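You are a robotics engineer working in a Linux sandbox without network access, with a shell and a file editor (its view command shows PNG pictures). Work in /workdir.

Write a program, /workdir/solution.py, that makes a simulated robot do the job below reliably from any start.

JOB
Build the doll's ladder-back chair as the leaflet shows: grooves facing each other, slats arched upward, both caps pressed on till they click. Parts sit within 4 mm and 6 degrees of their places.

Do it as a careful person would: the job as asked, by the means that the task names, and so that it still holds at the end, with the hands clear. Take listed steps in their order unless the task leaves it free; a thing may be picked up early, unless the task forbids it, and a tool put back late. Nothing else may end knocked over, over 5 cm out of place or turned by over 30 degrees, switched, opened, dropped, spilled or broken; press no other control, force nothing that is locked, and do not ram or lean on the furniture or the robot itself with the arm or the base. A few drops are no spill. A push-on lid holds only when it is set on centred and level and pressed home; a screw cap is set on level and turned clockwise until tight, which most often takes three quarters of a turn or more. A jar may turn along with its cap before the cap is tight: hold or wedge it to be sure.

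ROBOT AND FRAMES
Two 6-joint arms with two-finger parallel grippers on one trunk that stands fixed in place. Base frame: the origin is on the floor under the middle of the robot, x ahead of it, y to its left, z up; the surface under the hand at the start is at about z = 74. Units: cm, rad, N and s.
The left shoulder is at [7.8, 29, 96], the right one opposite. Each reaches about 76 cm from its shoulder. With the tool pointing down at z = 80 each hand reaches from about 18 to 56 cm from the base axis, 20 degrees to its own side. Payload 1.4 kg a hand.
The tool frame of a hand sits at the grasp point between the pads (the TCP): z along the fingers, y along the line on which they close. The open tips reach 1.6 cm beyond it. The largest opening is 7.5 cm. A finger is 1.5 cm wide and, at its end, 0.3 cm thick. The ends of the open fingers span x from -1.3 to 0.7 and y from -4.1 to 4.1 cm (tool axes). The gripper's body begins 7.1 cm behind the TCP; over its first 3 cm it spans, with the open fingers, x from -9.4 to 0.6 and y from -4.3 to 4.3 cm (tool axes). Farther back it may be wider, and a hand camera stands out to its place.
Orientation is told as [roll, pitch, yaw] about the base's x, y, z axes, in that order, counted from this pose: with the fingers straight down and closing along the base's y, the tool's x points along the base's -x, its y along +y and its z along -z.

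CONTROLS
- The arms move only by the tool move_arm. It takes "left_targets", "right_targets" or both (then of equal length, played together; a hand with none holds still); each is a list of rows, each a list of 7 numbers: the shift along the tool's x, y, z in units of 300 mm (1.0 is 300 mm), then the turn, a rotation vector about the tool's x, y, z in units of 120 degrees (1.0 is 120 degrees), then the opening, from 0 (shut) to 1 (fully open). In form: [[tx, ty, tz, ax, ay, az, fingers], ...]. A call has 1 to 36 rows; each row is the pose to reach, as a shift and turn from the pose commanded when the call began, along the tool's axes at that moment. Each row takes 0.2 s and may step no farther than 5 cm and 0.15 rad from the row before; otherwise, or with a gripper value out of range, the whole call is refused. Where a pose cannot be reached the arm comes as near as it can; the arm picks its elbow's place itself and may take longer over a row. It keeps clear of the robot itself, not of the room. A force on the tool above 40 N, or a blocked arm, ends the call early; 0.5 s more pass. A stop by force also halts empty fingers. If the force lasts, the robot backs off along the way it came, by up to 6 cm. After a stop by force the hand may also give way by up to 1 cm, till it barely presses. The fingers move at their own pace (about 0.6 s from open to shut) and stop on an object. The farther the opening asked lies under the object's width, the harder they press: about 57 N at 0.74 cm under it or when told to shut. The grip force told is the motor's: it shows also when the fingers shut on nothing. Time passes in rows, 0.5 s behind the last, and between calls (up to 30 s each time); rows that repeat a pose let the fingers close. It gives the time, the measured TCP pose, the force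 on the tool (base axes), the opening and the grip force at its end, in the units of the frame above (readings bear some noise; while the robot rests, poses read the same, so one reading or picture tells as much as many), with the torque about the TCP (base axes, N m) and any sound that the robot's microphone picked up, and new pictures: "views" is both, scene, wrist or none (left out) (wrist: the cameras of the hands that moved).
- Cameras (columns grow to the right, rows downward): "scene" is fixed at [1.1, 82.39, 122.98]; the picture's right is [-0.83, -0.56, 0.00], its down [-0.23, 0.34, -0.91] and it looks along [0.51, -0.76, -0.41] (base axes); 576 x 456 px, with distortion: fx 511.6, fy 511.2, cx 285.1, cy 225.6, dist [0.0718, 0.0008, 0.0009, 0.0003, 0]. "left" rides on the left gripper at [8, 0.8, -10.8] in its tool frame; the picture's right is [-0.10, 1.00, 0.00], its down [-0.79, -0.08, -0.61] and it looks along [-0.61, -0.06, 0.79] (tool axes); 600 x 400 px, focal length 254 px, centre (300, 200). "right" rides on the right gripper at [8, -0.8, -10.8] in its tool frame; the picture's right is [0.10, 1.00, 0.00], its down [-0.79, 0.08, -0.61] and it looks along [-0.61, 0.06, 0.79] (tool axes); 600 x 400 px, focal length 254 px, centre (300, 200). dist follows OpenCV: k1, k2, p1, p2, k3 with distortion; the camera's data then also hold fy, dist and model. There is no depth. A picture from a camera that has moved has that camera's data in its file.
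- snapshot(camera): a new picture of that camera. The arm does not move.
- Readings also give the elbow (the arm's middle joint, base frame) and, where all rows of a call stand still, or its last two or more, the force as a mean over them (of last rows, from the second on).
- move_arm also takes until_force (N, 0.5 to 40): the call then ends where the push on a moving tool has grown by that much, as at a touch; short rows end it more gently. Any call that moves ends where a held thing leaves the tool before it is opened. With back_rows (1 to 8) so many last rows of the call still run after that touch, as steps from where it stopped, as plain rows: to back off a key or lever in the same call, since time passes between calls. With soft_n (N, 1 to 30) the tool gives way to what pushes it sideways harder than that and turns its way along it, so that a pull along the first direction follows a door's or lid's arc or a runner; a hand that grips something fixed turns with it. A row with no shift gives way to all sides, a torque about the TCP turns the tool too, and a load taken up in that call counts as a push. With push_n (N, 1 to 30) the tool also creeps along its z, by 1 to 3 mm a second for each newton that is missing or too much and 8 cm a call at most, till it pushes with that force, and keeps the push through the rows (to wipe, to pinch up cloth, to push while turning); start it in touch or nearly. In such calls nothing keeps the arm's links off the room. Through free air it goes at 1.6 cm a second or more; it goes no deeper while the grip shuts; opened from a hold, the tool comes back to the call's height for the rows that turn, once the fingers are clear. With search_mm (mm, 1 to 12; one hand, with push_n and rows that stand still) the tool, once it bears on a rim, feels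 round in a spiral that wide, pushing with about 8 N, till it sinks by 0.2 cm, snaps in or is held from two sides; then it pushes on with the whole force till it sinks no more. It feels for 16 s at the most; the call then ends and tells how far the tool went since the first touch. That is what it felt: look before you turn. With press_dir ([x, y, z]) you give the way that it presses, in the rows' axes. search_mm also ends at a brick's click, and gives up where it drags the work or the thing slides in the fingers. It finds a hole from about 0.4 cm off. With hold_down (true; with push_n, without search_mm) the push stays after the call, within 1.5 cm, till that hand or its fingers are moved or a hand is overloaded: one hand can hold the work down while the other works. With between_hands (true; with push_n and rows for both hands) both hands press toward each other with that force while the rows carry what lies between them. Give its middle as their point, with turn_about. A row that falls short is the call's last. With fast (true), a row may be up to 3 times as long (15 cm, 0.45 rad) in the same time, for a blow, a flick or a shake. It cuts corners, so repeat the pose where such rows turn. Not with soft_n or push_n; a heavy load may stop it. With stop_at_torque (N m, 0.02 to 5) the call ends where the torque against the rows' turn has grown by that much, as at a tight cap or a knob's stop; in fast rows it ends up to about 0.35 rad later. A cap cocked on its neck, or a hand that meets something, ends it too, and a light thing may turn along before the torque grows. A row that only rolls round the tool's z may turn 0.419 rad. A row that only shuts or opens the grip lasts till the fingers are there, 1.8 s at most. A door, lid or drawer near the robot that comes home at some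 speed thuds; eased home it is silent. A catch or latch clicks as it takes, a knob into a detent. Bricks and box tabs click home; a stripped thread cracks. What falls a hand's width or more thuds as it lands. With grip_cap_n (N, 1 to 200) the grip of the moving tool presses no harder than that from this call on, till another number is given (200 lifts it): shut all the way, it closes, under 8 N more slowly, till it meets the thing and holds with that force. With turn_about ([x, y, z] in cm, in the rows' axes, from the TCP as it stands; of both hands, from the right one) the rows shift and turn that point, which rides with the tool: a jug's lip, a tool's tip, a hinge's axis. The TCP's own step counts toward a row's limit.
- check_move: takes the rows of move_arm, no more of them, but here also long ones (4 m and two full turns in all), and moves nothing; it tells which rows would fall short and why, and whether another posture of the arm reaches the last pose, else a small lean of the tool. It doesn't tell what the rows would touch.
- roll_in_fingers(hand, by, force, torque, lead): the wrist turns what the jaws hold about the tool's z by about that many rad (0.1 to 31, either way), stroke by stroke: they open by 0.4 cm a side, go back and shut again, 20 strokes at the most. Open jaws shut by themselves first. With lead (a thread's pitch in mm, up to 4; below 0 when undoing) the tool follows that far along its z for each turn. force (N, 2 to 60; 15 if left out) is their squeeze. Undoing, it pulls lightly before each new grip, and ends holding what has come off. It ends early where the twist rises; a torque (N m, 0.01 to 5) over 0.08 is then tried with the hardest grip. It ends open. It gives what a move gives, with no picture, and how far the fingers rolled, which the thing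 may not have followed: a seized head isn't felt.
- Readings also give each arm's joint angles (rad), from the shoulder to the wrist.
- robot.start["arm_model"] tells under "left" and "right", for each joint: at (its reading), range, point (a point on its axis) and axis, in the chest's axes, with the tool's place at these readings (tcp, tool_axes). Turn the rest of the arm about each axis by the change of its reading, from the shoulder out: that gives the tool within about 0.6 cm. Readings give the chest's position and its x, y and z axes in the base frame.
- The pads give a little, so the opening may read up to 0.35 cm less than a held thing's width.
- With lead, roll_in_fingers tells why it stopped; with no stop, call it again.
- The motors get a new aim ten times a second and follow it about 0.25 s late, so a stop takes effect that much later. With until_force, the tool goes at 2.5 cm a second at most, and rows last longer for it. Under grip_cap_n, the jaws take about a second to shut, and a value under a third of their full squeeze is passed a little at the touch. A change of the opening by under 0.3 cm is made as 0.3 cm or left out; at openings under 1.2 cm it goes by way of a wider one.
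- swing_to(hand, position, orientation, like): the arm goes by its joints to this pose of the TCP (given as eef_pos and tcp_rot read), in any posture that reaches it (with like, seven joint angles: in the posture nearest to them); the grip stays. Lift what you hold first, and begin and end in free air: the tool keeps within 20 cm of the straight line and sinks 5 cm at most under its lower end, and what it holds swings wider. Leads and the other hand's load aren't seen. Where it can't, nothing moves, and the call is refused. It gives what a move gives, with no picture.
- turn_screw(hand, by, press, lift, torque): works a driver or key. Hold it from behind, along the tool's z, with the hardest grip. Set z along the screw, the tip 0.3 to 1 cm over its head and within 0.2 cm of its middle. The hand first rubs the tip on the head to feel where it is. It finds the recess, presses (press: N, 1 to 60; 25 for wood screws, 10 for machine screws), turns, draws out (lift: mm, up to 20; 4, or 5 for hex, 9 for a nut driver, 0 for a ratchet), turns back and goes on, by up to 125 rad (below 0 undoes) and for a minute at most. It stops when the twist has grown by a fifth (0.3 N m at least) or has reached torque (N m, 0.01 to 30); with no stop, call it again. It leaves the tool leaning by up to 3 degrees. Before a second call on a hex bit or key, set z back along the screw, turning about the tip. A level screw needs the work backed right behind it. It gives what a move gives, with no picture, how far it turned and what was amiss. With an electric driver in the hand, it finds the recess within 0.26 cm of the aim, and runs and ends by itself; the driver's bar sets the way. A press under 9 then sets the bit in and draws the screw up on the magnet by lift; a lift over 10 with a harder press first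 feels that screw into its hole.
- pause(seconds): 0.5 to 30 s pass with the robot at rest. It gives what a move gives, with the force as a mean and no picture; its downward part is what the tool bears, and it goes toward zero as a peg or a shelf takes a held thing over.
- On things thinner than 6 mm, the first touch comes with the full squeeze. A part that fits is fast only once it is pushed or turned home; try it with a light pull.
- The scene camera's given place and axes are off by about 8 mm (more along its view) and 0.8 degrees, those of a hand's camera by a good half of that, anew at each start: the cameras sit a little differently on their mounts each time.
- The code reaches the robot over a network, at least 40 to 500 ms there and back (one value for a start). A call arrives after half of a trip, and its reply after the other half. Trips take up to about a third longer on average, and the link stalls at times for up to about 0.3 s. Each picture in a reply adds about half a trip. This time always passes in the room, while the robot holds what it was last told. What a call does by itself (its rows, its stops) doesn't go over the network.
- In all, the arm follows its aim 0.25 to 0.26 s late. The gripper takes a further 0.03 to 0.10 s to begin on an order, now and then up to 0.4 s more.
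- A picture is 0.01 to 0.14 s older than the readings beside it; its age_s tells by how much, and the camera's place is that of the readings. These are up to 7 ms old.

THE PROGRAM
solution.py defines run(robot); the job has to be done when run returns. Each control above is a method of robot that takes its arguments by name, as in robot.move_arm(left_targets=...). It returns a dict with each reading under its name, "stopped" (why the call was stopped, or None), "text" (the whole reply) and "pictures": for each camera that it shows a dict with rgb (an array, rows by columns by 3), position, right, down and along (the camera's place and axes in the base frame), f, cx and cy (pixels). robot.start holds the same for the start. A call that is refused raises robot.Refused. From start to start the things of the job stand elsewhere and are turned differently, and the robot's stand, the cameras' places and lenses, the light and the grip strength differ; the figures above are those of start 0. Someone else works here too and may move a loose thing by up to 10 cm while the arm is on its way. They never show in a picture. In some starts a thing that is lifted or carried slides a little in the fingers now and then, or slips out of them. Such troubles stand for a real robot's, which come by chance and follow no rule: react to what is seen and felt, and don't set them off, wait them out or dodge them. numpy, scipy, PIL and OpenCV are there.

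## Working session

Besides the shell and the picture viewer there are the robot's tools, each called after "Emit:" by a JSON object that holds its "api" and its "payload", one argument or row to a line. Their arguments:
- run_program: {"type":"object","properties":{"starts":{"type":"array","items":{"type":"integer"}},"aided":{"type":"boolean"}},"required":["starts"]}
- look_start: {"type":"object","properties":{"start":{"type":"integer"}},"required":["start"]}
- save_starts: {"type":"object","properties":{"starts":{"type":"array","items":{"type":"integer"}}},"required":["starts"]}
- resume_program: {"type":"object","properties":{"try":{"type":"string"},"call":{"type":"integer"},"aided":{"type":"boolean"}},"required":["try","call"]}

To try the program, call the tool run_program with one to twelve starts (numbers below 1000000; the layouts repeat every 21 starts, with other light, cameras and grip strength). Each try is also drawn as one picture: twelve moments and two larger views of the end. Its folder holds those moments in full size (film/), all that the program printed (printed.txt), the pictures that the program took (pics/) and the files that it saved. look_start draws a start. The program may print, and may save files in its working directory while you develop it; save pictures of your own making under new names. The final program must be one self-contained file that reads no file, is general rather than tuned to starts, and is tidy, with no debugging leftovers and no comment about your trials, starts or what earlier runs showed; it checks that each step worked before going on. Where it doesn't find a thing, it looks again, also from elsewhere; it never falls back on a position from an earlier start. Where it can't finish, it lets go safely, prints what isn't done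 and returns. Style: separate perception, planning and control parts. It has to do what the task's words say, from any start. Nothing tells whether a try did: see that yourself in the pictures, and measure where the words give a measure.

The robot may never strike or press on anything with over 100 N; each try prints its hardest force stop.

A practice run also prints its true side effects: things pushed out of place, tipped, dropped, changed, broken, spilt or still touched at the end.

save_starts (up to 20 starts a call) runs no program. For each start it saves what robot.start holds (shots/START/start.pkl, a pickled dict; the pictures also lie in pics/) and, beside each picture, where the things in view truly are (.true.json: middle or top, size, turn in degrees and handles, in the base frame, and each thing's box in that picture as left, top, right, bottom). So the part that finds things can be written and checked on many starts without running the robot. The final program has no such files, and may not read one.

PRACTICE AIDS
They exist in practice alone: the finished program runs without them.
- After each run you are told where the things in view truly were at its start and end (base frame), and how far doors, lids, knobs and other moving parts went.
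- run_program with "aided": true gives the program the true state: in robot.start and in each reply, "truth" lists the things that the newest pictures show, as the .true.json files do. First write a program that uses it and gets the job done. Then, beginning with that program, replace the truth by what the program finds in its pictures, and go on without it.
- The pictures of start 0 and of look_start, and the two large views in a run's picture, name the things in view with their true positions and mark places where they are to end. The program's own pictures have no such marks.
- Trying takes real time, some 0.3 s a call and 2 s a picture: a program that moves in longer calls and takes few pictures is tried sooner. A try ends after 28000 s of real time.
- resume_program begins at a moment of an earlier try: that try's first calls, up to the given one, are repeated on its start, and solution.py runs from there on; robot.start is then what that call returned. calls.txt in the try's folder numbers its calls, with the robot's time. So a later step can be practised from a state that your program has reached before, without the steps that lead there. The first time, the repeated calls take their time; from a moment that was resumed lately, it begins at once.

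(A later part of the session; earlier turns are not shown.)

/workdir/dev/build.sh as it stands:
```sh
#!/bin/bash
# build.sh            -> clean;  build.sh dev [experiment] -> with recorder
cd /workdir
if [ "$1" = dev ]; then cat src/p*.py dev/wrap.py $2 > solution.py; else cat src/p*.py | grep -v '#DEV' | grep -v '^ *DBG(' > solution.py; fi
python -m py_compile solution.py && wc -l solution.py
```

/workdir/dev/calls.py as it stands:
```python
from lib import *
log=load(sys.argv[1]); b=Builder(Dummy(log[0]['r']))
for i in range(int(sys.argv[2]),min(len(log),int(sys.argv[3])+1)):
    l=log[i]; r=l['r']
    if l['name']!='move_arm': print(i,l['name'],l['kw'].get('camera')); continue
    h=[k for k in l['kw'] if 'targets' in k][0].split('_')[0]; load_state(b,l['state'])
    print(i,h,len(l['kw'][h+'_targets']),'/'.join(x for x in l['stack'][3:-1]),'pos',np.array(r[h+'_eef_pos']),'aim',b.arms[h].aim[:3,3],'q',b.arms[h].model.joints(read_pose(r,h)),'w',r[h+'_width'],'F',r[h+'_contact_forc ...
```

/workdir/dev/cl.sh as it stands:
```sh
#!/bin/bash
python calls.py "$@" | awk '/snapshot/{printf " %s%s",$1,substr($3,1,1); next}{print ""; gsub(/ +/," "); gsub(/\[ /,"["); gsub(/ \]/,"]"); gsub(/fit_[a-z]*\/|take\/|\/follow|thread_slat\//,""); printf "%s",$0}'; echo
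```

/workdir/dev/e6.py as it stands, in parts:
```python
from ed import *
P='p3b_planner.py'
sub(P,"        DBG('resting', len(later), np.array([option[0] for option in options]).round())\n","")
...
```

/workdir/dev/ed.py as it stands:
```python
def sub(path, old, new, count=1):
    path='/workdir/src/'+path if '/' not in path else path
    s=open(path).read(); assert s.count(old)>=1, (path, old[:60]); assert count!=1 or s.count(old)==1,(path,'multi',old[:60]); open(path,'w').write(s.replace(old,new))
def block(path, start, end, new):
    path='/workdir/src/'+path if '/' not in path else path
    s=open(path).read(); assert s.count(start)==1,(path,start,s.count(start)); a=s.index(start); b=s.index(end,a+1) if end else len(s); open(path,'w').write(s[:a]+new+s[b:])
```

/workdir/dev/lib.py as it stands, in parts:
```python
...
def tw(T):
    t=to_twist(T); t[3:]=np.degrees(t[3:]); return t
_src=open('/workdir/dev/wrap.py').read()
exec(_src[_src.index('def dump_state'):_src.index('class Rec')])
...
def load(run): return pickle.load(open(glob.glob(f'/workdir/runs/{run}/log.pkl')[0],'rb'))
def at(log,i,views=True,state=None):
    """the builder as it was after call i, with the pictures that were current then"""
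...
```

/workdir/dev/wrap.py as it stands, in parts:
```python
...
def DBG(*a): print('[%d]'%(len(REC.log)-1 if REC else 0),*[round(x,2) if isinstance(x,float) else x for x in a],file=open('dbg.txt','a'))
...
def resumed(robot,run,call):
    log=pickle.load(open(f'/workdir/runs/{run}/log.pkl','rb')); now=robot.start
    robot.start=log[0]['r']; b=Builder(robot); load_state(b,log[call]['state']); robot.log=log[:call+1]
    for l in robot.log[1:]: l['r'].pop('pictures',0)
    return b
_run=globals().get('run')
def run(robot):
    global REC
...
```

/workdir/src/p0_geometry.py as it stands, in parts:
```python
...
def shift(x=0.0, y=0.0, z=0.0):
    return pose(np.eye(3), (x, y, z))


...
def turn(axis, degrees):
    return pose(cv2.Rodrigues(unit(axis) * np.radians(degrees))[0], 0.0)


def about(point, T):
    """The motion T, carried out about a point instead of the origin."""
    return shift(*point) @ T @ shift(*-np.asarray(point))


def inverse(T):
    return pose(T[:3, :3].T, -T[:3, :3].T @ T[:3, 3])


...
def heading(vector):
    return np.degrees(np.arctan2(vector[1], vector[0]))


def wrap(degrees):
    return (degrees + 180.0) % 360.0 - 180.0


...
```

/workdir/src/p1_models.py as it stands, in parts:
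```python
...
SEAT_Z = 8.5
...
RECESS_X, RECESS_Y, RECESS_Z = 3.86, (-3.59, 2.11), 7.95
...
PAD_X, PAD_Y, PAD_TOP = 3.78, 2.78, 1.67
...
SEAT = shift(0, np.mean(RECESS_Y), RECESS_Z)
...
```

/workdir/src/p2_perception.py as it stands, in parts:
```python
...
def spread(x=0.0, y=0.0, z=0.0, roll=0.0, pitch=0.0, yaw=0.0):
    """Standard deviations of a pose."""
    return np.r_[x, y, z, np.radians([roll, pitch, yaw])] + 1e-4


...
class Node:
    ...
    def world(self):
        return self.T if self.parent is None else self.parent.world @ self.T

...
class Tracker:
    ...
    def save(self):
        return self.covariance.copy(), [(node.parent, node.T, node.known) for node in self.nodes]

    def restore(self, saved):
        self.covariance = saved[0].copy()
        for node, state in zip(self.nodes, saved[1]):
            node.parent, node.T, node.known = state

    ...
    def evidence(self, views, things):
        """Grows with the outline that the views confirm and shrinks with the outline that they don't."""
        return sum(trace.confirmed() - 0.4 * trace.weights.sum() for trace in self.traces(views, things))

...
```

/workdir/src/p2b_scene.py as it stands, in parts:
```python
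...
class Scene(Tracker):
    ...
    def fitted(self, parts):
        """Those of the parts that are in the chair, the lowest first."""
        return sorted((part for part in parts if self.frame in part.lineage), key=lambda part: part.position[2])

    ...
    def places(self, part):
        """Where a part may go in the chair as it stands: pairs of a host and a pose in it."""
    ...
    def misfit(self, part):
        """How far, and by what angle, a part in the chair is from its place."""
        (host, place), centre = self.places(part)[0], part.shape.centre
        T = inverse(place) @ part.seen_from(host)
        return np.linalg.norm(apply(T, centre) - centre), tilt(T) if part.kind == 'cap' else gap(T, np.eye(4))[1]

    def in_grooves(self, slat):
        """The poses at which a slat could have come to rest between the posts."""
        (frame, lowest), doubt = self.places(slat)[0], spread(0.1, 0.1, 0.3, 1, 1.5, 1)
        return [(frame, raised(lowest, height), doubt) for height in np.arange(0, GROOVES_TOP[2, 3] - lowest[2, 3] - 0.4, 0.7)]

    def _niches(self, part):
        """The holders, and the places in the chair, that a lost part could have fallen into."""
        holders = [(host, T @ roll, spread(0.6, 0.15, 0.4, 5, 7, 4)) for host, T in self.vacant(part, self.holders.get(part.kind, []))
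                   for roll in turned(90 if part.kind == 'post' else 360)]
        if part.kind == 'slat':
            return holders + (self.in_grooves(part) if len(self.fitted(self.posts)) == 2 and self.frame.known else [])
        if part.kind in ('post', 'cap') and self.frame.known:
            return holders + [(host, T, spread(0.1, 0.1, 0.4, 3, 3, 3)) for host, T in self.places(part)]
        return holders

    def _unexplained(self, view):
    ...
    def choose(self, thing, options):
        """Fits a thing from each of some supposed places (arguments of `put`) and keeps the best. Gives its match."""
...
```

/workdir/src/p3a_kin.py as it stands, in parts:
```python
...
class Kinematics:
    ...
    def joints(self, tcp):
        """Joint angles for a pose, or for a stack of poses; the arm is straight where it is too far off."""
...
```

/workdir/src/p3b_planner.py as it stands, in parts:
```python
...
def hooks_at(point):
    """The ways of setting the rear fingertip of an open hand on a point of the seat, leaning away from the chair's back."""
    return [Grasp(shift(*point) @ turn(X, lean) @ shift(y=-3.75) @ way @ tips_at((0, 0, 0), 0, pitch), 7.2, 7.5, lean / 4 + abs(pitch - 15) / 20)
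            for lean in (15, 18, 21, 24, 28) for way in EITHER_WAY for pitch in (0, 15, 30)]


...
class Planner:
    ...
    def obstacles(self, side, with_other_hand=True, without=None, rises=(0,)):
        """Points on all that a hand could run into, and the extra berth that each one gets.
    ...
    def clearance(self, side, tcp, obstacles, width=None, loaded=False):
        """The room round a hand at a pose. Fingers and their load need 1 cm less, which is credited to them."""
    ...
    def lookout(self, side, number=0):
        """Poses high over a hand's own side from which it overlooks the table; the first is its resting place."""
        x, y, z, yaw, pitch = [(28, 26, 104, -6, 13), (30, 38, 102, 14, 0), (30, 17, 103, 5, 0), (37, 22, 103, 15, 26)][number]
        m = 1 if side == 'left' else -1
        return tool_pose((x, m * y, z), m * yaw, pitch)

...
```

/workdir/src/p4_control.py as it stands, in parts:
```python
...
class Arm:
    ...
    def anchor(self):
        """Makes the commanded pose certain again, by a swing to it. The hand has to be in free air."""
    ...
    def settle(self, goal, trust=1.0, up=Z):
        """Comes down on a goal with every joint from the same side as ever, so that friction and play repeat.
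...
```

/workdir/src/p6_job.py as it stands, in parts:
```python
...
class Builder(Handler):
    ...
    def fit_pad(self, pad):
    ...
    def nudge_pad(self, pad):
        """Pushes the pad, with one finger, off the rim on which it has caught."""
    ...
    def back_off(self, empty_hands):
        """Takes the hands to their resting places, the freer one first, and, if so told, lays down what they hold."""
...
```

```bash
cd /workdir/dev; export OMP_NUM_THREADS=1 OPENBLAS_NUM_THREADS=1; cat > s15.py <<'EOF'
from lib import *
for r,i in (('26',862),('30',358),('21',420)):
    log=load('015_start'+r); b=at(log,i); pad=b.scene.pad; pl=b.planner
    print(r,b.frame.position,heading(b.frame.world[:3,0]),tw(inverse(SEAT)@pad.T),b.scene.misfit(pad))
    T0=pad.T
    for name,T in (('as is',T0),('+x',shift(.3,0,.3)@SEAT@turn(Y,-4)),('-x',shift(-.3,0,.3)@SEAT@turn(Y,4)),('-y',shift(0,-.3,.3)@SEAT@turn(X,-5.7))):
        pad.T=T
        class Stop(Exception): pass
        def ap(arm,part,hook,l):
            g=part.world@hook.T; print('   ',name,'lean',round(np.degrees(np.arcsin(abs(hook.T[2,1])))),[round(pl.clearance(arm.side,g@shift(z=-d),pl.obstacles(arm.side,False),7.5),2) for d in (0,1,2,4,5.5)]); raise Stop
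        b.approach=ap
        try: b.nudge_pad(pad)
        except (Stop,Trouble) as e: pass
EOF
python s15.py; head -3 ../runs/015_start30/calls.txt; sed -n 355,362p ../runs/015_start30/calls.txt | cut -c1-150
```

```text
26 [36.6   0.53 74.  ] -72.1981369787382 [ -0.     0.17   0.34   1.01 -10.54 178.68] (np.float64(0.3402644204655804), np.float64(6.855823592554534))
nudge [0. 1. 0.] 0.22 9.98 right [   0.41   -1.4     9.82 -163.69   -2.84   21.55]
    as is lean 15 [np.float64(1.21), np.float64(1.39), np.float64(1.33), np.float64(1.65), np.float64(1.96)]
nudge [1. 0. 0.] 0.29 9.3 right [   5.68   -4.8     9.82 -163.69   -2.84   21.55]
    +x lean 15 [np.float64(1.5), np.float64(2.1), np.float64(2.63), np.float64(3.91), 4.0]
nudge [-1. -0. -0.] 0.29 9.19 left [ -5.68  -4.8    9.82   2.84 163.69  21.55]
    -x lean 15 [np.float64(1.5), np.float64(2.03), np.float64(2.57), np.float64(3.67), np.float64(3.69)]
nudge [-0. -1. -0.] 0.29 9.08 right [   0.41   -8.27    9.82 -163.69   -2.84   21.55]
    -y lean 15 [np.float64(1.38), np.float64(1.58), np.float64(2.3), np.float64(3.66), np.float64(3.79)]
30 [36.67  0.29 74.  ] -71.4154840910019 [  0.03   0.19   0.35   1.46  -8.68 178.85] (np.float64(0.3627920178826296), np.float64(5.713050356519171))
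nudge [0. 1. 0.] 0.24 10.07 left [ -0.41  -1.39   9.82   2.84 163.69  21.55]
    as is lean 15 [np.float64(1.19), np.float64(1.35), np.float64(1.33), np.float64(1.68), np.float64(1.96)]
nudge [1. 0. 0.] 0.29 9.32 right [   5.68   -4.8     9.82 -163.69   -2.84   21.55]
    +x lean 15 [np.float64(1.5), np.float64(2.1), np.float64(2.63), np.float64(3.91), 4.0]
nudge [-1. -0. -0.] 0.29 9.23 left [ -5.68  -4.8    9.82   2.84 163.69  21.55]
    -x lean 15 [np.float64(1.5), np.float64(2.03), np.float64(2.57), np.float64(3.57), np.float64(3.57)]
nudge [-0. -1. -0.] 0.29 9.1 right [   0.41   -8.27    9.82 -163.69   -2.84   21.55]
    -y lean 15 [np.float64(1.38), np.float64(1.58), np.float64(2.3), np.float64(3.66), np.float64(3.97)]
21 [36.22  0.72 74.  ] -72.57827321640801 [-0.01 -0.05  0.03  0.11  0.77  0.15] (np.float64(0.05825897609783802), np.float64(0.7942513301563092))
nudge [-0. -1. -0.] 0.06 9.12 right [   0.41   -8.04    9.82 -163.69   -2.84   21.55]
    as is lean 15 [np.float64(1.23), np.float64(1.81), np.float64(2.54), np.float64(3.63), np.float64(3.61)]
nudge [1. 0. 0.] 0.29 9.29 right [   5.68   -4.8     9.82 -163.69   -2.84   21.55]
    +x lean 15 [np.float64(1.5), np.float64(2.1), np.float64(2.63), np.float64(3.91), 4.0]
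nudge [-1. -0. -0.] 0.29 9.12 left [ -5.68  -4.8    9.82   2.84 163.69  21.55]
    -x lean 15 [np.float64(1.5), np.float64(2.03), np.float64(2.57), np.float64(3.6), np.float64(3.65)]
nudge [-0. -1. -0.] 0.29 9.09 right [   0.41   -8.27    9.82 -163.69   -2.84   21.55]
    -y lean 15 [np.float64(1.38), np.float64(1.58), np.float64(2.3), np.float64(3.58), np.float64(3.5)]
1 2.8 s move_arm
2 4.3 s move_arm
3 4.5 s snapshot
355 737.2 s move_arm
356 740.6 s move_arm
357 740.8 s snapshot
358 741.0 s snapshot
359 746.2 s move_arm
360 749.9 s move_arm
361 752.2 s move_arm
362 752.3 s snapshot
```

```bash
cd /workdir/dev; python - <<'EOF'
from ed import *
sub('p3b_planner.py',"7.2, 7.5, lean / 4 + abs(pitch - 15) / 20)\n            for lean in (15, 18, 21, 24, 28)","7.2, 7.5,\n                  abs(lean - 18) / 4 + abs(pitch - 15) / 20)\n            for lean in (15, 18, 21, 24)")
sub('/workdir/dev/wrap.py',"    for l in robot.log[1:]: l['r'].pop('pictures',0)\n","    for l in robot.log[1:]: l['r'].pop('pictures',0)\n    b.clicked=[c.parent for c in b.scene.caps if c in b.done]\n    for a in b.arms.values(): a.reply=log[max(i for i in range(call+1) if log[i]['name']=='move_arm')]['r']\n")
EOF
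cat > x_res.py <<'EOF'
def main(robot):
    b=resumed(robot,'015_start30',358)
    b.fit_pad(b.scene.pad)
    b.back_off(False)
    for arm in b.arms.values():
        def show(s): DBG(s,arm.side,arm.reply['time_s'],tw(inverse(arm.aim)@arm.hand.read.T),arm.model.joints(arm.aim)-arm.model.joints(arm.hand.read.T))
        goal=b.planner.lookout(arm.side)
        arm.settle(goal,0); show('before')
        true=arm.aim; arm.aim=true@shift(1,1,0)@turn(X,3); arm.adrift=True
        arm.anchor(); show('anchored'); DBG(arm.reply['text'][:1500])
        arm.settle(goal,0); show('after')
EOF
./build.sh dev dev/x_res.py
```

```text
2320 solution.py
```

Emit:
{"api": "resume_program", "payload": {
  "try": "015_start30",
  "call": 358,
  "aided": true
}}

```text
start 30: the program ran to its end; ended at 939 s after 84 calls; force stops 0; side effects: none; picture: runs/016_start30/film.png
truly, at the start (base frame, cm): doll chair frame middle [50.6, -7.1, 78.2], turned -100.0 degrees; grooved post middle [52.0, 22.0, 82.6], turned -176.0 degrees; grooved post middle [53.7, -25.1, 82.6], turned 171.0 degrees; arched slat middle [38.3, 32.1, 76.6], turned -86.0 degrees; arched slat middle [45.3, 32.6, 76.6], turned -86.0 degrees; arched slat middle [52.3, 33.0, 76.6], turned -86.0 degrees; seat pad middle [43.3, -39.3, 75.7], turned -100.0 degrees; post cap middle [57.1, 32.7, 76.0], turned -130.0 degrees; post cap middle [40.7, -28.6, 76.0], turned -124.0 degrees; parts board middle [46.8, -30.1, 75.3], turned -99.0 degrees; parts board middle [45.6, 27.6, 75.3], turned -86.0 degrees
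truly, at the end (base frame, cm): doll chair frame middle [35.4, 0.3, 78.2], turned -72.0 degrees; grooved post middle [40.2, -2.5, 88.4], turned 108.0 degrees; grooved post middle [37.5, 5.5, 88.4], turned -71.0 degrees; arched slat middle [38.9, 1.5, 93.5], turned 108.0 degrees; arched slat middle [38.9, 1.4, 89.9], turned 108.0 degrees; arched slat middle [38.8, 1.5, 86.3], turned 108.0 degrees; seat pad middle [34.0, -0.2, 83.1], turned 108.0 degrees; post cap middle [37.5, 5.5, 96.7], turned -166.0 degrees; post cap middle [40.2, -2.5, 96.7], turned -70.0 degrees; parts board middle [45.4, 27.6, 75.3], turned -87.0 degrees; parts board middle [46.7, -30.1, 75.3], turned -99.0 degrees; leaflet middle [73.9, 0.1, 87.3], turned -89.0 degrees
.scene.pad)
    ~~~~~~~~~^^^^^^^^^^^^^
  File "solution.py", line 2155, in fit_pad
    raise Trouble('the pad does not lie flat in the seat')
<run_path>.Trouble: the pad does not lie flat in the seat

calls 443 pics 205 wall 322 cpu 65
```

```bash
cd /workdir/dev; export OMP_NUM_THREADS=1 OPENBLAS_NUM_THREADS=1; cut -c1-170 ../runs/016_start30/dbg.txt | head -60; ./cl.sh 016_start30 358 385; cat truth.py show.py
```

```text
[358] view right 27.54 far 23 off -0 seat 0.8
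[360] view left 25.38 far 23 off 5 seat 1.0
[363] sits pad 0.4 7.01 False frR80 paR75 poR83 poR80 slR82 slR82 slR79 caR69 caR70 frL68 paL67 poL72 poL63 slL49 slL46 slL53 caL60 caL43 boR82 boL79 boL68 boR82
[363] nudge [0. 1. 0.] 0.28 6.11 right [   0.41   -1.37    9.61 -160.73   -3.35   21.16]
[368] approach frame [ 0.2  -0.04 -4.21  0.65 -0.38 -0.06] frR77 paR70 poR81 poR81 slR82 slR77 slR77 boR75
[370] astray ['pad'] frR80 paR39 poR85 slR80 slR75 slR81 boR74
[370] approach frame [ 0.55  0.42 -0.1  -0.18  0.69  0.17] frR80 paR39 poR85 slR80 slR75 slR81 boR74
[372] astray ['pad'] frR79 paR33 poR84 slR78 slR78 slR85 boR74
[372] approach frame [-0.03  0.34  0.21 -0.62 -0.37  0.06] frR79 paR33 poR84 slR78 slR78 slR85 boR74
[374] astray ['pad'] frR80 paR33 poR84 slR79 slR76 slR81 boR75
[374] approach frame [ 0.1   0.15  0.09 -0.48 -0.09 -0.2 ] frR80 paR33 poR84 slR79 slR76 slR81 boR75
[376] astray ['pad'] frR79 paR32 poR84 poR85 slR84 slR73 slR81 frR79 poR82 poR85 slR84 slR72 slR83 boR74
[376] approach frame [-0.07 -0.14 -0.07  0.37  0.19 -0.06] frR79 paR32 poR84 poR85 slR84 slR73 slR81 frR79 poR82 poR85 slR84 slR72 slR83 boR74
[383] view right 22.68 far 20 off 0 seat 0.8
[384] view left 31.73 far 26 off 7 seat 1.0
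[387] sits pad 0.49 10.28 False frR78 paR62 poR82 poR82 slR78 slR81 slR80 caR65 frL67 paL50 poL71 poL58 slL48 slL49 slL60 caL66 caL61 boL71 boR80 boL76
[387] nudge [0. 1. 0.] 0.15 6.03 right [   0.41   -1.51    9.61 -160.73   -3.35   21.16]
[390] approach frame [-0.33 -0.31 -4.31  1.25 -0.84  0.05] frR78 paR45 poR79 poR84 slR82 slR79 slR80 boR75
[392] approach frame [ 0.58  0.33 -0.   -0.23  0.9  -0.  ] frR80 paR41 poR84 slR82 slR69 slR84 boR76
[394] approach frame [-0.01  0.14  0.06 -0.31 -0.65 -0.31] frR79 paR42 poR83 slR82 slR75 slR85 boR76
[396] astray ['pad'] frR79 paR40 poR86 poR82 slR82 slR73 slR83 boR73
[396] approach frame [ 0.07  0.02  0.16 -0.37  0.2   0.16] frR79 paR40 poR86 poR82 slR82 slR73 slR83 boR73
[402] view right 22.81 far 20 off 1 seat 0.8
[403] view left 30.73 far 26 off 7 seat 1.0
[406] sits pad 0.47 9.99 False frR78 paR64 poR80 poR81 slR80 slR78 slR79 caR69 frL67 paL46 poL73 poL62 slL44 slL50 slL69 caL56 caL62 boL71 boR81 boL77
[406] nudge [0. 1. 0.] 0.17 5.98 right [   0.41   -1.49    9.61 -160.73   -3.35   21.16]
[409] surprise 3 [('frame', np.float64(0.8), np.float64(0.8)), ('pad', np.float64(0.4), np.float64(0.51)), ('post', np.float64(0.8), np.float64(0.78)), ('post', np.float6
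[409] approach frame [-0.14 -0.42 -4.31  0.74 -0.83  0.02] frR80 paR51 poR78 poR83 slR82 slR76 slR75 caR77 boR76
[411] approach frame [ 0.44  0.35 -0.08  0.12  0.66 -0.03] frR80 paR43 poR83 slR84 slR73 slR83 boR77
[413] approach frame [ 0.17  0.35  0.25 -0.53  0.38  0.08] frR79 paR45 poR84 slR84 slR70 slR82 boR73
[415] approach frame [-0.07 -0.04 -0.07  0.01 -0.16 -0.03] frR79 paR44 poR84 poR83 slR84 slR78 slR82 boR74
[421] view right 22.94 far 20 off 1 seat 0.8
[422] view left 28.26 far 26 off 6 seat 1.0
[425] sits pad 0.47 9.79 False frR79 paR63 poR81 poR82 slR80 slR81 slR81 caR63 frL68 paL52 poL74 poL62 slL41 slL49 slL64 caL64 caL54 boR81 boL70 boL76
[425] nudge [0. 1. 0.] 0.18 5.94 right [   0.41   -1.47    9.61 -160.73   -3.35   21.16]
[428] approach frame [-0.26 -0.26 -4.32  0.55 -0.92 -0.19] frR79 paR45 poR78 poR83 slR82 slR76 slR76 boR76
[430] astray ['pad'] frR79 paR33 poR84 poR84 slR78 slR80 boR71
[430] approach frame [ 0.86 -0.02 -0.24  1.14  1.02  0.61] frR79 paR33 poR84 poR84 slR78 slR80 boR71
[432] astray ['pad'] frR76 paR37 poR84 slR83 slR76 slR84 boR67
[432] approach frame [ 0.02  0.37  0.28 -0.89  0.25  0.17] frR76 paR37 poR84 slR83 slR76 slR84 boR67
[434] astray ['pad'] frR72 paR32 poR82 slR80 slR80 slR81 frR73 poR83 slR79 slR80 slR81 boR72
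[434] approach frame [-0.17  0.35 -0.02 -0.61 -0.65 -0.04] frR72 paR32 poR82 slR80 slR80 slR81 frR73 poR83 slR79 slR80 slR81 boR72
[436] astray ['pad'] frR73 paR31 poR80 poR84 slR83 slR74 slR82 frR73 poR80 poR83 slR83 slR74 slR80 boR75
[436] approach frame [ 0.01  0.02  0.03  0.04 -0.09 -0.  ] frR73 paR31 poR80 poR84 slR83 slR74 slR82 frR73 poR80 poR83 slR83 slR74 slR80 boR75
[442] astray ['pad'] frR72 paR26 poR83 poR84 slR84 slR78 slR82 frR73 poR83 poR84 slR84 slR78 slR82 frL64 paL39 poL69 poL60 slL49 slL60 slL46 caL62 caL55 boL69 boR76 boL74
[442] Traceback (most recent call last):
  File "solution.py", line 2305, in run
    try: (globals().get('main') or _run)(REC)
         ~~~~~~~~~~~~~~~~~~~~~~~~~~~~~~~^^^^^
  File "solution.py", line 2312, in main
    b.fit_pad(b.scene.pad)
    ~~~~~~~~~^^^^^^^^^^^^^
  File "solution.py", line 2155, in fit_pad
    raise Trouble('the pad does not lie flat in the seat')
<run_path>.Trouble: the pad does not lie flat in the seat

 358r
359 left 11 face_chair/reach/rest/travel/_play pos [28.08 25.93 103.8] aim [28.25 26.18 103.84] q [-0.19 -0.22 1.53 -1.57 0.01 0.03] w 0.0 F [1.1, -0.2, 0.0] 
360 right 4 face_chair/reach/_play pos [31.26 -8.95 93.74] aim [31.08 -9.12 93.54] q [0.82 0.13 1.62 -1.93 -0.47 -1.16] w 0.0 F [0.8, 0.0, -0.5] 
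361 left 11 watch/travel/_play pos [38.49 10.75 95.33] aim [38.89 10.31 95.15] q [-0.52 0.18 1.5 -2.1 -0.11 -0.29] w 0.0 F [-0.7, 0.7, -0.5]  362l 363r
364 left 11 approach/reach/rest/travel/_play pos [28.22 25.55 103.87] aim [28.3 26.01 103.86] q [-0.2 -0.2 1.52 -1.56 0.02 0.04] w 0.0 F [0.8, -0.6, 0.3] 
365 right 21 approach/reach/_play pos [33.37 -4.17 88.98] aim [33.16 -4.03 88.17] q [0.83 0.23 1.72 -2.33 0.02 0.79] w 7.45 F [-0.6, -0.8, -0.2] 
366 right 4 approach/reach/_play pos [34.22 -2.32 88.66] aim [33.95 -2.31 87.79] q [0.84 0.24 1.73 -2.39 0.09 1.07] w 7.45 F [0.1, 0.6, 0.1] 
367 right 9 approach/settle/_play pos [34.76 -1.98 87.77] aim [34.33 -1.96 86.88] q [0.84 0.28 1.72 -2.42 0.07 1.08] w 7.45 F [-0.4, 0.3, 0.4]  368r
369 right 11 approach/settle/_play pos [35.26 -0.89 83.75] aim [35. -0.44 83.04] q [0.85 0.41 1.72 -2.52 0.06 1.06] w 7.45 F [-0.1, -1.2, 0.1]  370r
371 right 9 approach/settle/_play pos [35.22 -0.31 83.64] aim [35.11 0.07 83.16] q [0.86 0.42 1.71 -2.52 0.07 1.06] w 7.45 F [-0.7, -0.7, 0.0]  372r
373 right 9 approach/settle/_play pos [35.41 -0.4 83.8] aim [35.33 0.05 83.37] q [0.85 0.42 1.7 -2.51 0.07 1.07] w 7.45 F [-0.8, -1.3, -0.3]  374r
375 right 9 approach/settle/_play pos [35.52 -0.19 84.07] aim [35.38 0.13 83.48] q [0.86 0.42 1.7 -2.52 0.05 1.06] w 7.45 F [-1.4, -1.2, 1.0]  376r
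377 right 9 approach/settle/_play pos [35.38 -0.33 83.96] aim [35.3 0.08 83.39] q [0.86 0.41 1.7 -2.52 0.06 1.06] w 7.45 F [-0.8, -0.5, -0.3] 
378 right 4 glide/_play pos [35.5 -0.17 83.66] aim [35.41 0.24 83.01] q [0.86 0.43 1.7 -2.52 0.06 1.06] w 7.45 F [0.8, -0.9, -0.9] 
379 right 11 glide/_play pos [34.73 -0.18 83.3] aim [34.1 -0.2 83.03] q [0.87 0.41 1.74 -2.57 0.05 1.04] w 7.49 F [2.0, 1.1, -0.7] 
380 right 7 glide/_play pos [35.23 0.02 84.18] aim [35.43 0.24 83.81] q [0.87 0.41 1.69 -2.51 0.06 1.05] w 7.49 F [-1.0, 0.1, -0.3] 
381 right 6 withdraw/glide/_play pos [34.04 -1.52 88.] aim [34.19 -1.24 88.25] q [0.86 0.29 1.69 -2.37 0.07 1.05] w 7.45 F [-0.9, 0.2, -0.6]  382l 383r
384 right 17 face_chair/reach/_play pos [30.78 3.56 93.] aim [30.82 3.71 92.46] q [0.96 0.29 1.48 -2.25 -0.14 -0.27] w 0.0 F [-0.7, -1.8, 0.0] 
385 left 10 watch/travel/_play pos [37.89 18.38 89.42] aim [37.81 18.49 89.12] q [-0.36 0.26 1.62 -2.11 -0.01 -0.14] w 0.0 F [0.3, -0.1, 0.5] 
from lib import *
log=load(sys.argv[1]); last=None; F=None; cur={}
for i,l in enumerate(log):
    tr=l['r'].get('truth')
    if not tr or i<int(sys.argv[2]) or i>int(sys.argv[3]): continue
    fr=[t for t in tr if 'frame' in t['name']]
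    if not fr: continue
    g=lambda t:np.array(t['centre'],float)
    yaw=fr[0].get('yaw',0)
    F=shift(*g(fr[0]))@turn(Z,yaw)
    rows=[(t['name'].split()[-1][:2],apply(inverse(F),g(t)),t['tilt']) for t in tr if t['name'].split()[-1] in('post','slat','cap','pad')]
    rows=sorted([r for r in rows if np.hypot(*r[1][:2])<8],key=lambda r:(r[0],round(r[1][0]/3),r[1][2]))
    now={(n,round(p[0]/3),round(p[2]/3.6-.25)*(n=='sl')):p for n,p,_ in rows}; now['f']=g(fr[0])
    if any(k not in cur or np.abs(cur[k]-p).max()>0.19 for k,p in now.items()):
        j=i
        while log[j]['name']=='snapshot': j-=1
        print(i,'/'.join(log[j].get('stack',[])[-3:-1]),'F %.1f %.1f %.1f %d t%d'%(*g(fr[0]),yaw,fr[0]['tilt']),' '.join('%s(%.1f %.1f %.1f t%d)'%(n,p[0],p[1]-3.59,p[2],t) for n,p,t in rows).replace('0.0','0').replace('-0 ','0 ')); cur.update(now)
from lib import *
# show.py run cols scale [crop=node:radius] calls...
log=load(sys.argv[1]); cols=int(sys.argv[2]); s=float(sys.argv[3]); ims=[]; crop=None; plain=False
for a in sys.argv[4:]:
    if a=='plain': plain=True; continue
    if a.startswith('crop='): crop=a[5:].split(':') if a[5:] else None; continue
    i=int(a); j=i
    while j+1<len(log) and log[j+1]['name']=='snapshot': j+=1
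    b=at(log,i,state=j); sc=b.scene; h=list(log[i]['r']['pictures'])[0]
    c=None if not crop else (apply(sc.things[int(crop[0])].world,[float(x) for x in crop[2:5]] or [0,0,0]),int(crop[1]))
    ims.append(overlay(sc,sc.views[h],things=[] if plain else None,s=s,crop=c,label=f'{i} {h}'))
sheet('../tmp/a.png',ims,cols)
```

```bash
cd /workdir/dev; export OMP_NUM_THREADS=1 OPENBLAS_NUM_THREADS=1; python truth.py 016_start30 358 445 | sed -E 's/ (ca|po|sl)\([^)]*\)//g'; python show.py 016_start30 3 2.5 plain crop=1:90 363 368 370 376 386 387
```

```text
358 travel/follow F 36.7 0.4 78.2 -71 t0 pa(0.1 -4.3 4.9 t7)
369 settle/_play F 36.7 0.4 78.2 -71 t0 pa(-0.1 -4.4 4.6 t0)
379 glide/_play F 36.3 0.2 78.2 -72 t0 pa(0 -4.3 4.6 t0)
398 glide/_play F 35.9 0.1 78.2 -72 t0 pa(0 -4.3 4.6 t0)
417 glide/_play F 35.4 0.1 78.2 -72 t0 pa(0 -4.3 4.6 t0)
429 settle/_play F 35.5 0.3 78.2 -72 t0 pa(-0.1 -3.9 5.7 t28)
431 settle/_play F 35.5 0.4 78.2 -72 t0 pa(0 -4.5 4.9 t7)
433 settle/_play F 35.5 0.3 78.2 -72 t0 pa(0 -4.8 4.9 t7)
438 glide/_play F 35.4 0.3 78.2 -72 t0 pa(0 -4.9 4.9 t7)
```

View /workdir/tmp/a.png

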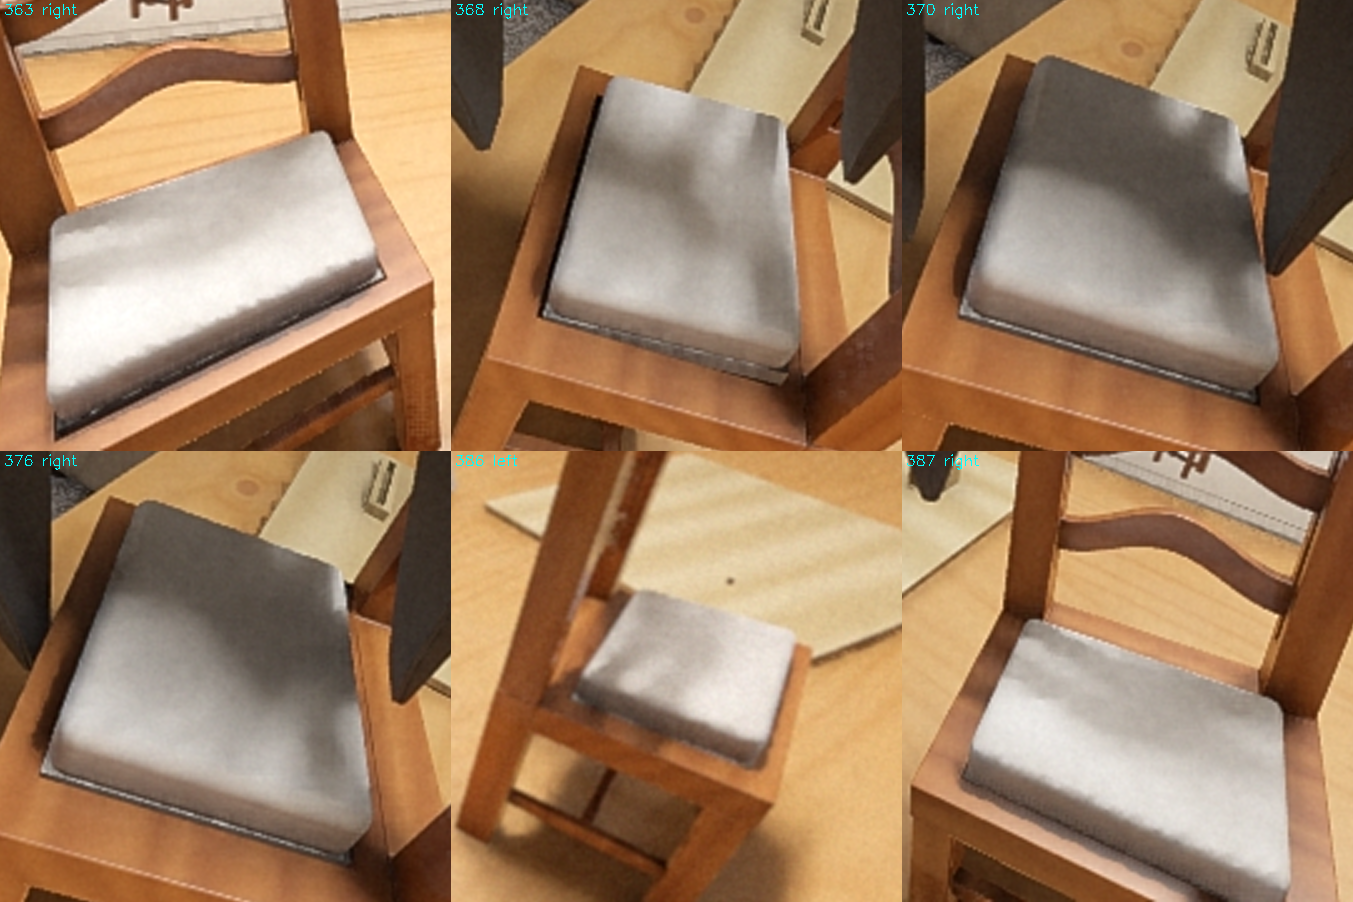

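```bash
cd /workdir/dev; export OMP_NUM_THREADS=1 OPENBLAS_NUM_THREADS=1; ./cl.sh 016_start30 425 432 | cut -c1-170; python show.py 016_start30 3 2 crop=1:110 387 425 plain 428 430 432 441
```

```text
 425r
426 right 14 approach/reach/_play pos [32.94 -2.09 88.19] aim [32.81 -2. 88.06] q [0.87 0.24 1.75 -2.39 0.07 1.03] w 7.49 F [0.8, 0.3, -0.6] 
427 right 9 approach/settle/_play pos [33.38 -1.77 88.05] aim [33.05 -1.69 87.11] q [0.87 0.25 1.75 -2.42 0.06 1.03] w 7.49 F [-0.5, -0.4, 0.6]  428r
429 right 11 approach/settle/_play pos [34.44 -1.14 83.97] aim [33.73 -0.63 82.98] q [0.87 0.37 1.77 -2.55 0.03 1.03] w 7.49 F [-0.5, -0.4, 1.2]  430r
431 right 8 approach/settle/_play pos [33.84 -0.31 83.6] aim [33.52 0.05 82.98] q [0.89 0.4 1.74 -2.52 0.05 1.03] w 7.49 F [-0.1, -0.8, 0.7]  432r
```

View /workdir/tmp/a.png

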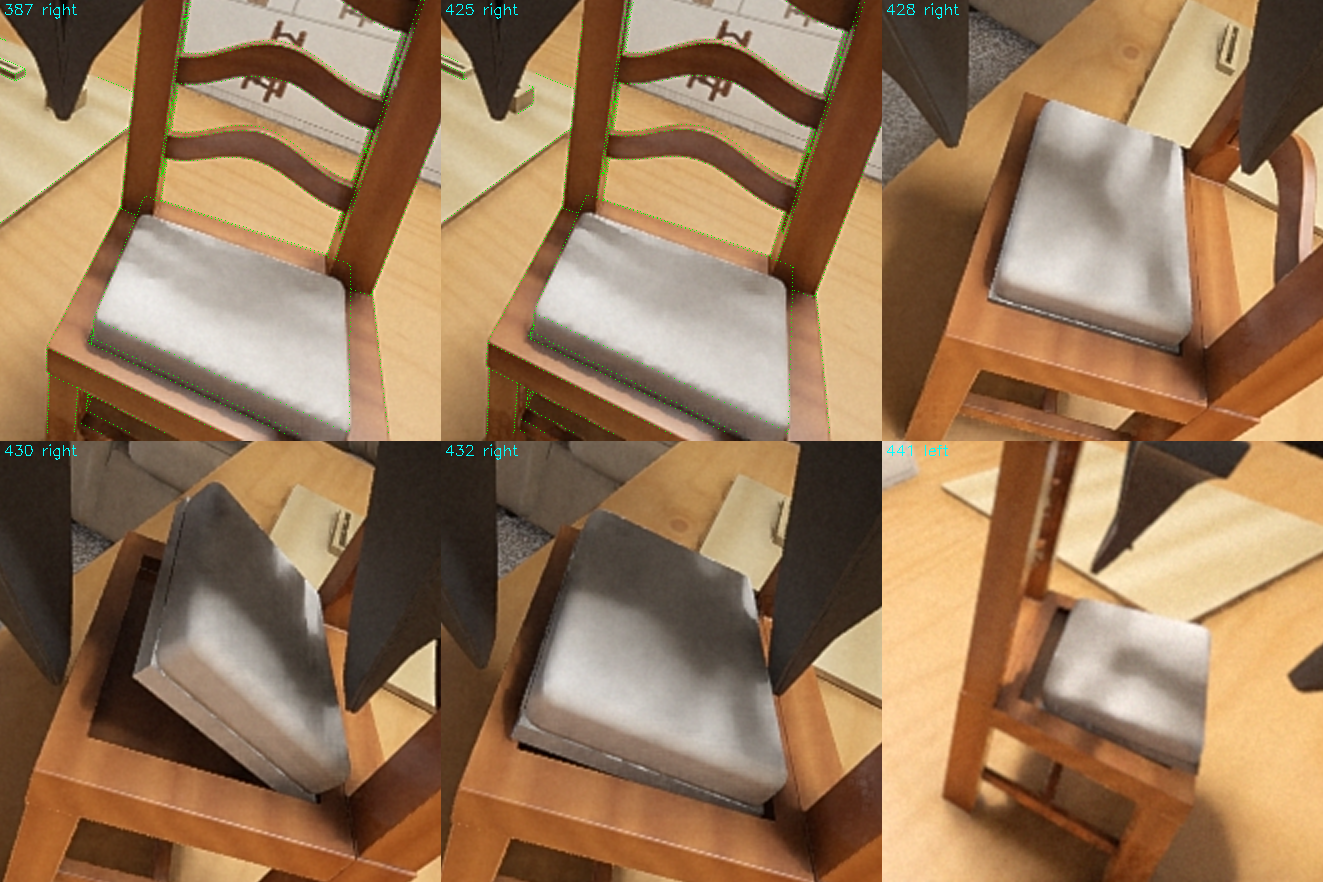

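```bash
cd /workdir/dev; export OMP_NUM_THREADS=1 OPENBLAS_NUM_THREADS=1; python - <<'EOF'
from ed import *
S='p2b_scene.py'
sub(S,'''    def _niches(self, part):''','''    def in_seat(self):
        """The poses at which the pad could have come to rest: flat in the recess, or with one edge on its rim."""
        options = [(self.frame, SEAT, spread(0.04, 0.04, 0.02, 0.3, 0.3, 0.5))]
        for way, overlap in itertools.product((X, -X, Y, -Y), (0.2, 0.6, 1.1)):
            half = abs(way) @ (PAD_X, PAD_Y, 0)
            slope = turn(np.cross(way, Z), np.degrees((SEAT_Z - RECESS_Z) / (2 * half - overlap)))
            doubt = spread(*0.04 + 0.15 * abs(way[:2]), 0.02, 0.4, 0.4, 1.0)
            options.append((self.frame, SEAT @ shift(*overlap * way) @ about(-half * way, slope), doubt))
        return options

    def _niches(self, part):''')
sub(S,'''        if part.kind == 'slat':
            return holders + (self.in_grooves(part) if len(self.fitted(self.posts)) == 2 and self.frame.known else [])
        if part.kind in ('post', 'cap') and self.frame.known:
            return holders + [(host, T, spread(0.1, 0.1, 0.4, 3, 3, 3)) for host, T in self.places(part)]
        return holders
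''','''        if not self.frame.known or part.kind == 'board':
            return holders
        if part.kind == 'slat':
            return holders + (self.in_grooves(part) if len(self.fitted(self.posts)) == 2 else [])
        if part.kind == 'pad':
            return self.in_seat()
        return holders + [(host, T, spread(0.1, 0.1, 0.4, 3, 3, 3)) for host, T in self.places(part)]
''')
EOF
cat > s16.py <<'EOF'
from lib import *
for r in ('015_start21','015_start26','015_start28','015_start30','016_start30','014_start0','014_start5'):
    log=load(r)
    for i,l in enumerate(log):
        if l['name']=='snapshot' and 'examine' in l['stack'] and log[i-1]['name']=='snapshot' and 'pictures' in l['r']:
            b=at(log,i); sc=b.scene; pad=sc.pad; ev=[]
            tr=[t for t in l['r']['truth'] if 'pad' in t['name']]
            s0=sc.save()
            for o in sc.in_seat():
                sc.restore(s0); m,_=sc.choose(pad,[o]); ev.append((sc.evidence(list(sc.views.values()),[pad]),m))
            ev=np.array(ev); print(r,i,'true tilt',tr and tr[0]['tilt'],'best',ev[:,0].argmax(),round(ev[ev[:,0].argmax(),1],2),ev[:,0].round().astype(int))
EOF
python s16.py
```

```text
015_start21 420 true tilt 0 best 0 0.65 [119  82  85 -15  84  81  14  82  82  80  25  34  34]
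015_start21 424 true tilt 0 best 0 0.63 [115  65  65  -3  65  64  -2  75  82  80  58  14  34]
015_start26 862 true tilt 6 best 8 0.72 [ 72  71  69  -5  67  63   3 156 158 156  54  54  22]
015_start26 877 true tilt 6 best 7 0.72 [ 94  96  80  72  94  94  25 187 163 145  20  23  22]
015_start26 892 true tilt 6 best 8 0.71 [ 55  59  57  -5  56  55   9 144 153 149  43   9  -2]
015_start26 912 true tilt 0 best 0 0.68 [124  62  65 -29  76  77  34 104 102 106  74  77  18]
015_start26 916 true tilt 0 best 0 0.74 [135  85  87  13  78  79  21 108 111 117  88  88  37]
015_start28 472 true tilt 0 best 0 0.66 [104  56  58 -16  56  59   1  73  82  81  18  25  22]
015_start28 476 true tilt 0 best 0 0.65 [ 99  52  54 -13  48  48  -7  59  59  63  28  34  27]
015_start30 358 true tilt 7 best 7 0.68 [ 52  71  69   8  71  70  16 144 140 129  27  43  26]
015_start30 375 true tilt 7 best 7 0.64 [ 36  38  37  -3  39  33   9 129 125 115  18  10   7]
015_start30 389 true tilt 6 best 7 0.74 [ 66  85  90  15  81  77  23 158 158 154  47  44  29]
015_start30 409 true tilt 0 best 0 0.66 [121  76  78  -5  64  64  17  73  77  81  53  10   8]
015_start30 413 true tilt 0 best 0 0.68 [126  79  80   6  60  58  11  73  72  68  29  27  14]
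016_start30 363 true tilt 7 best 8 0.72 [ 52  65  65  -5  67  65   4 145 148 145  37  30  39]
016_start30 387 true tilt 0 best 0 0.68 [126  67  65   0  62  62  22  74  81  78  22  59   1]
016_start30 406 true tilt 0 best 0 0.68 [119  66  67  -8  59  57  16  74  74  48  26  14   7]
016_start30 425 true tilt 0 best 0 0.69 [128  77  77  15  61  63  17  81  82  10  27  64  34]
```

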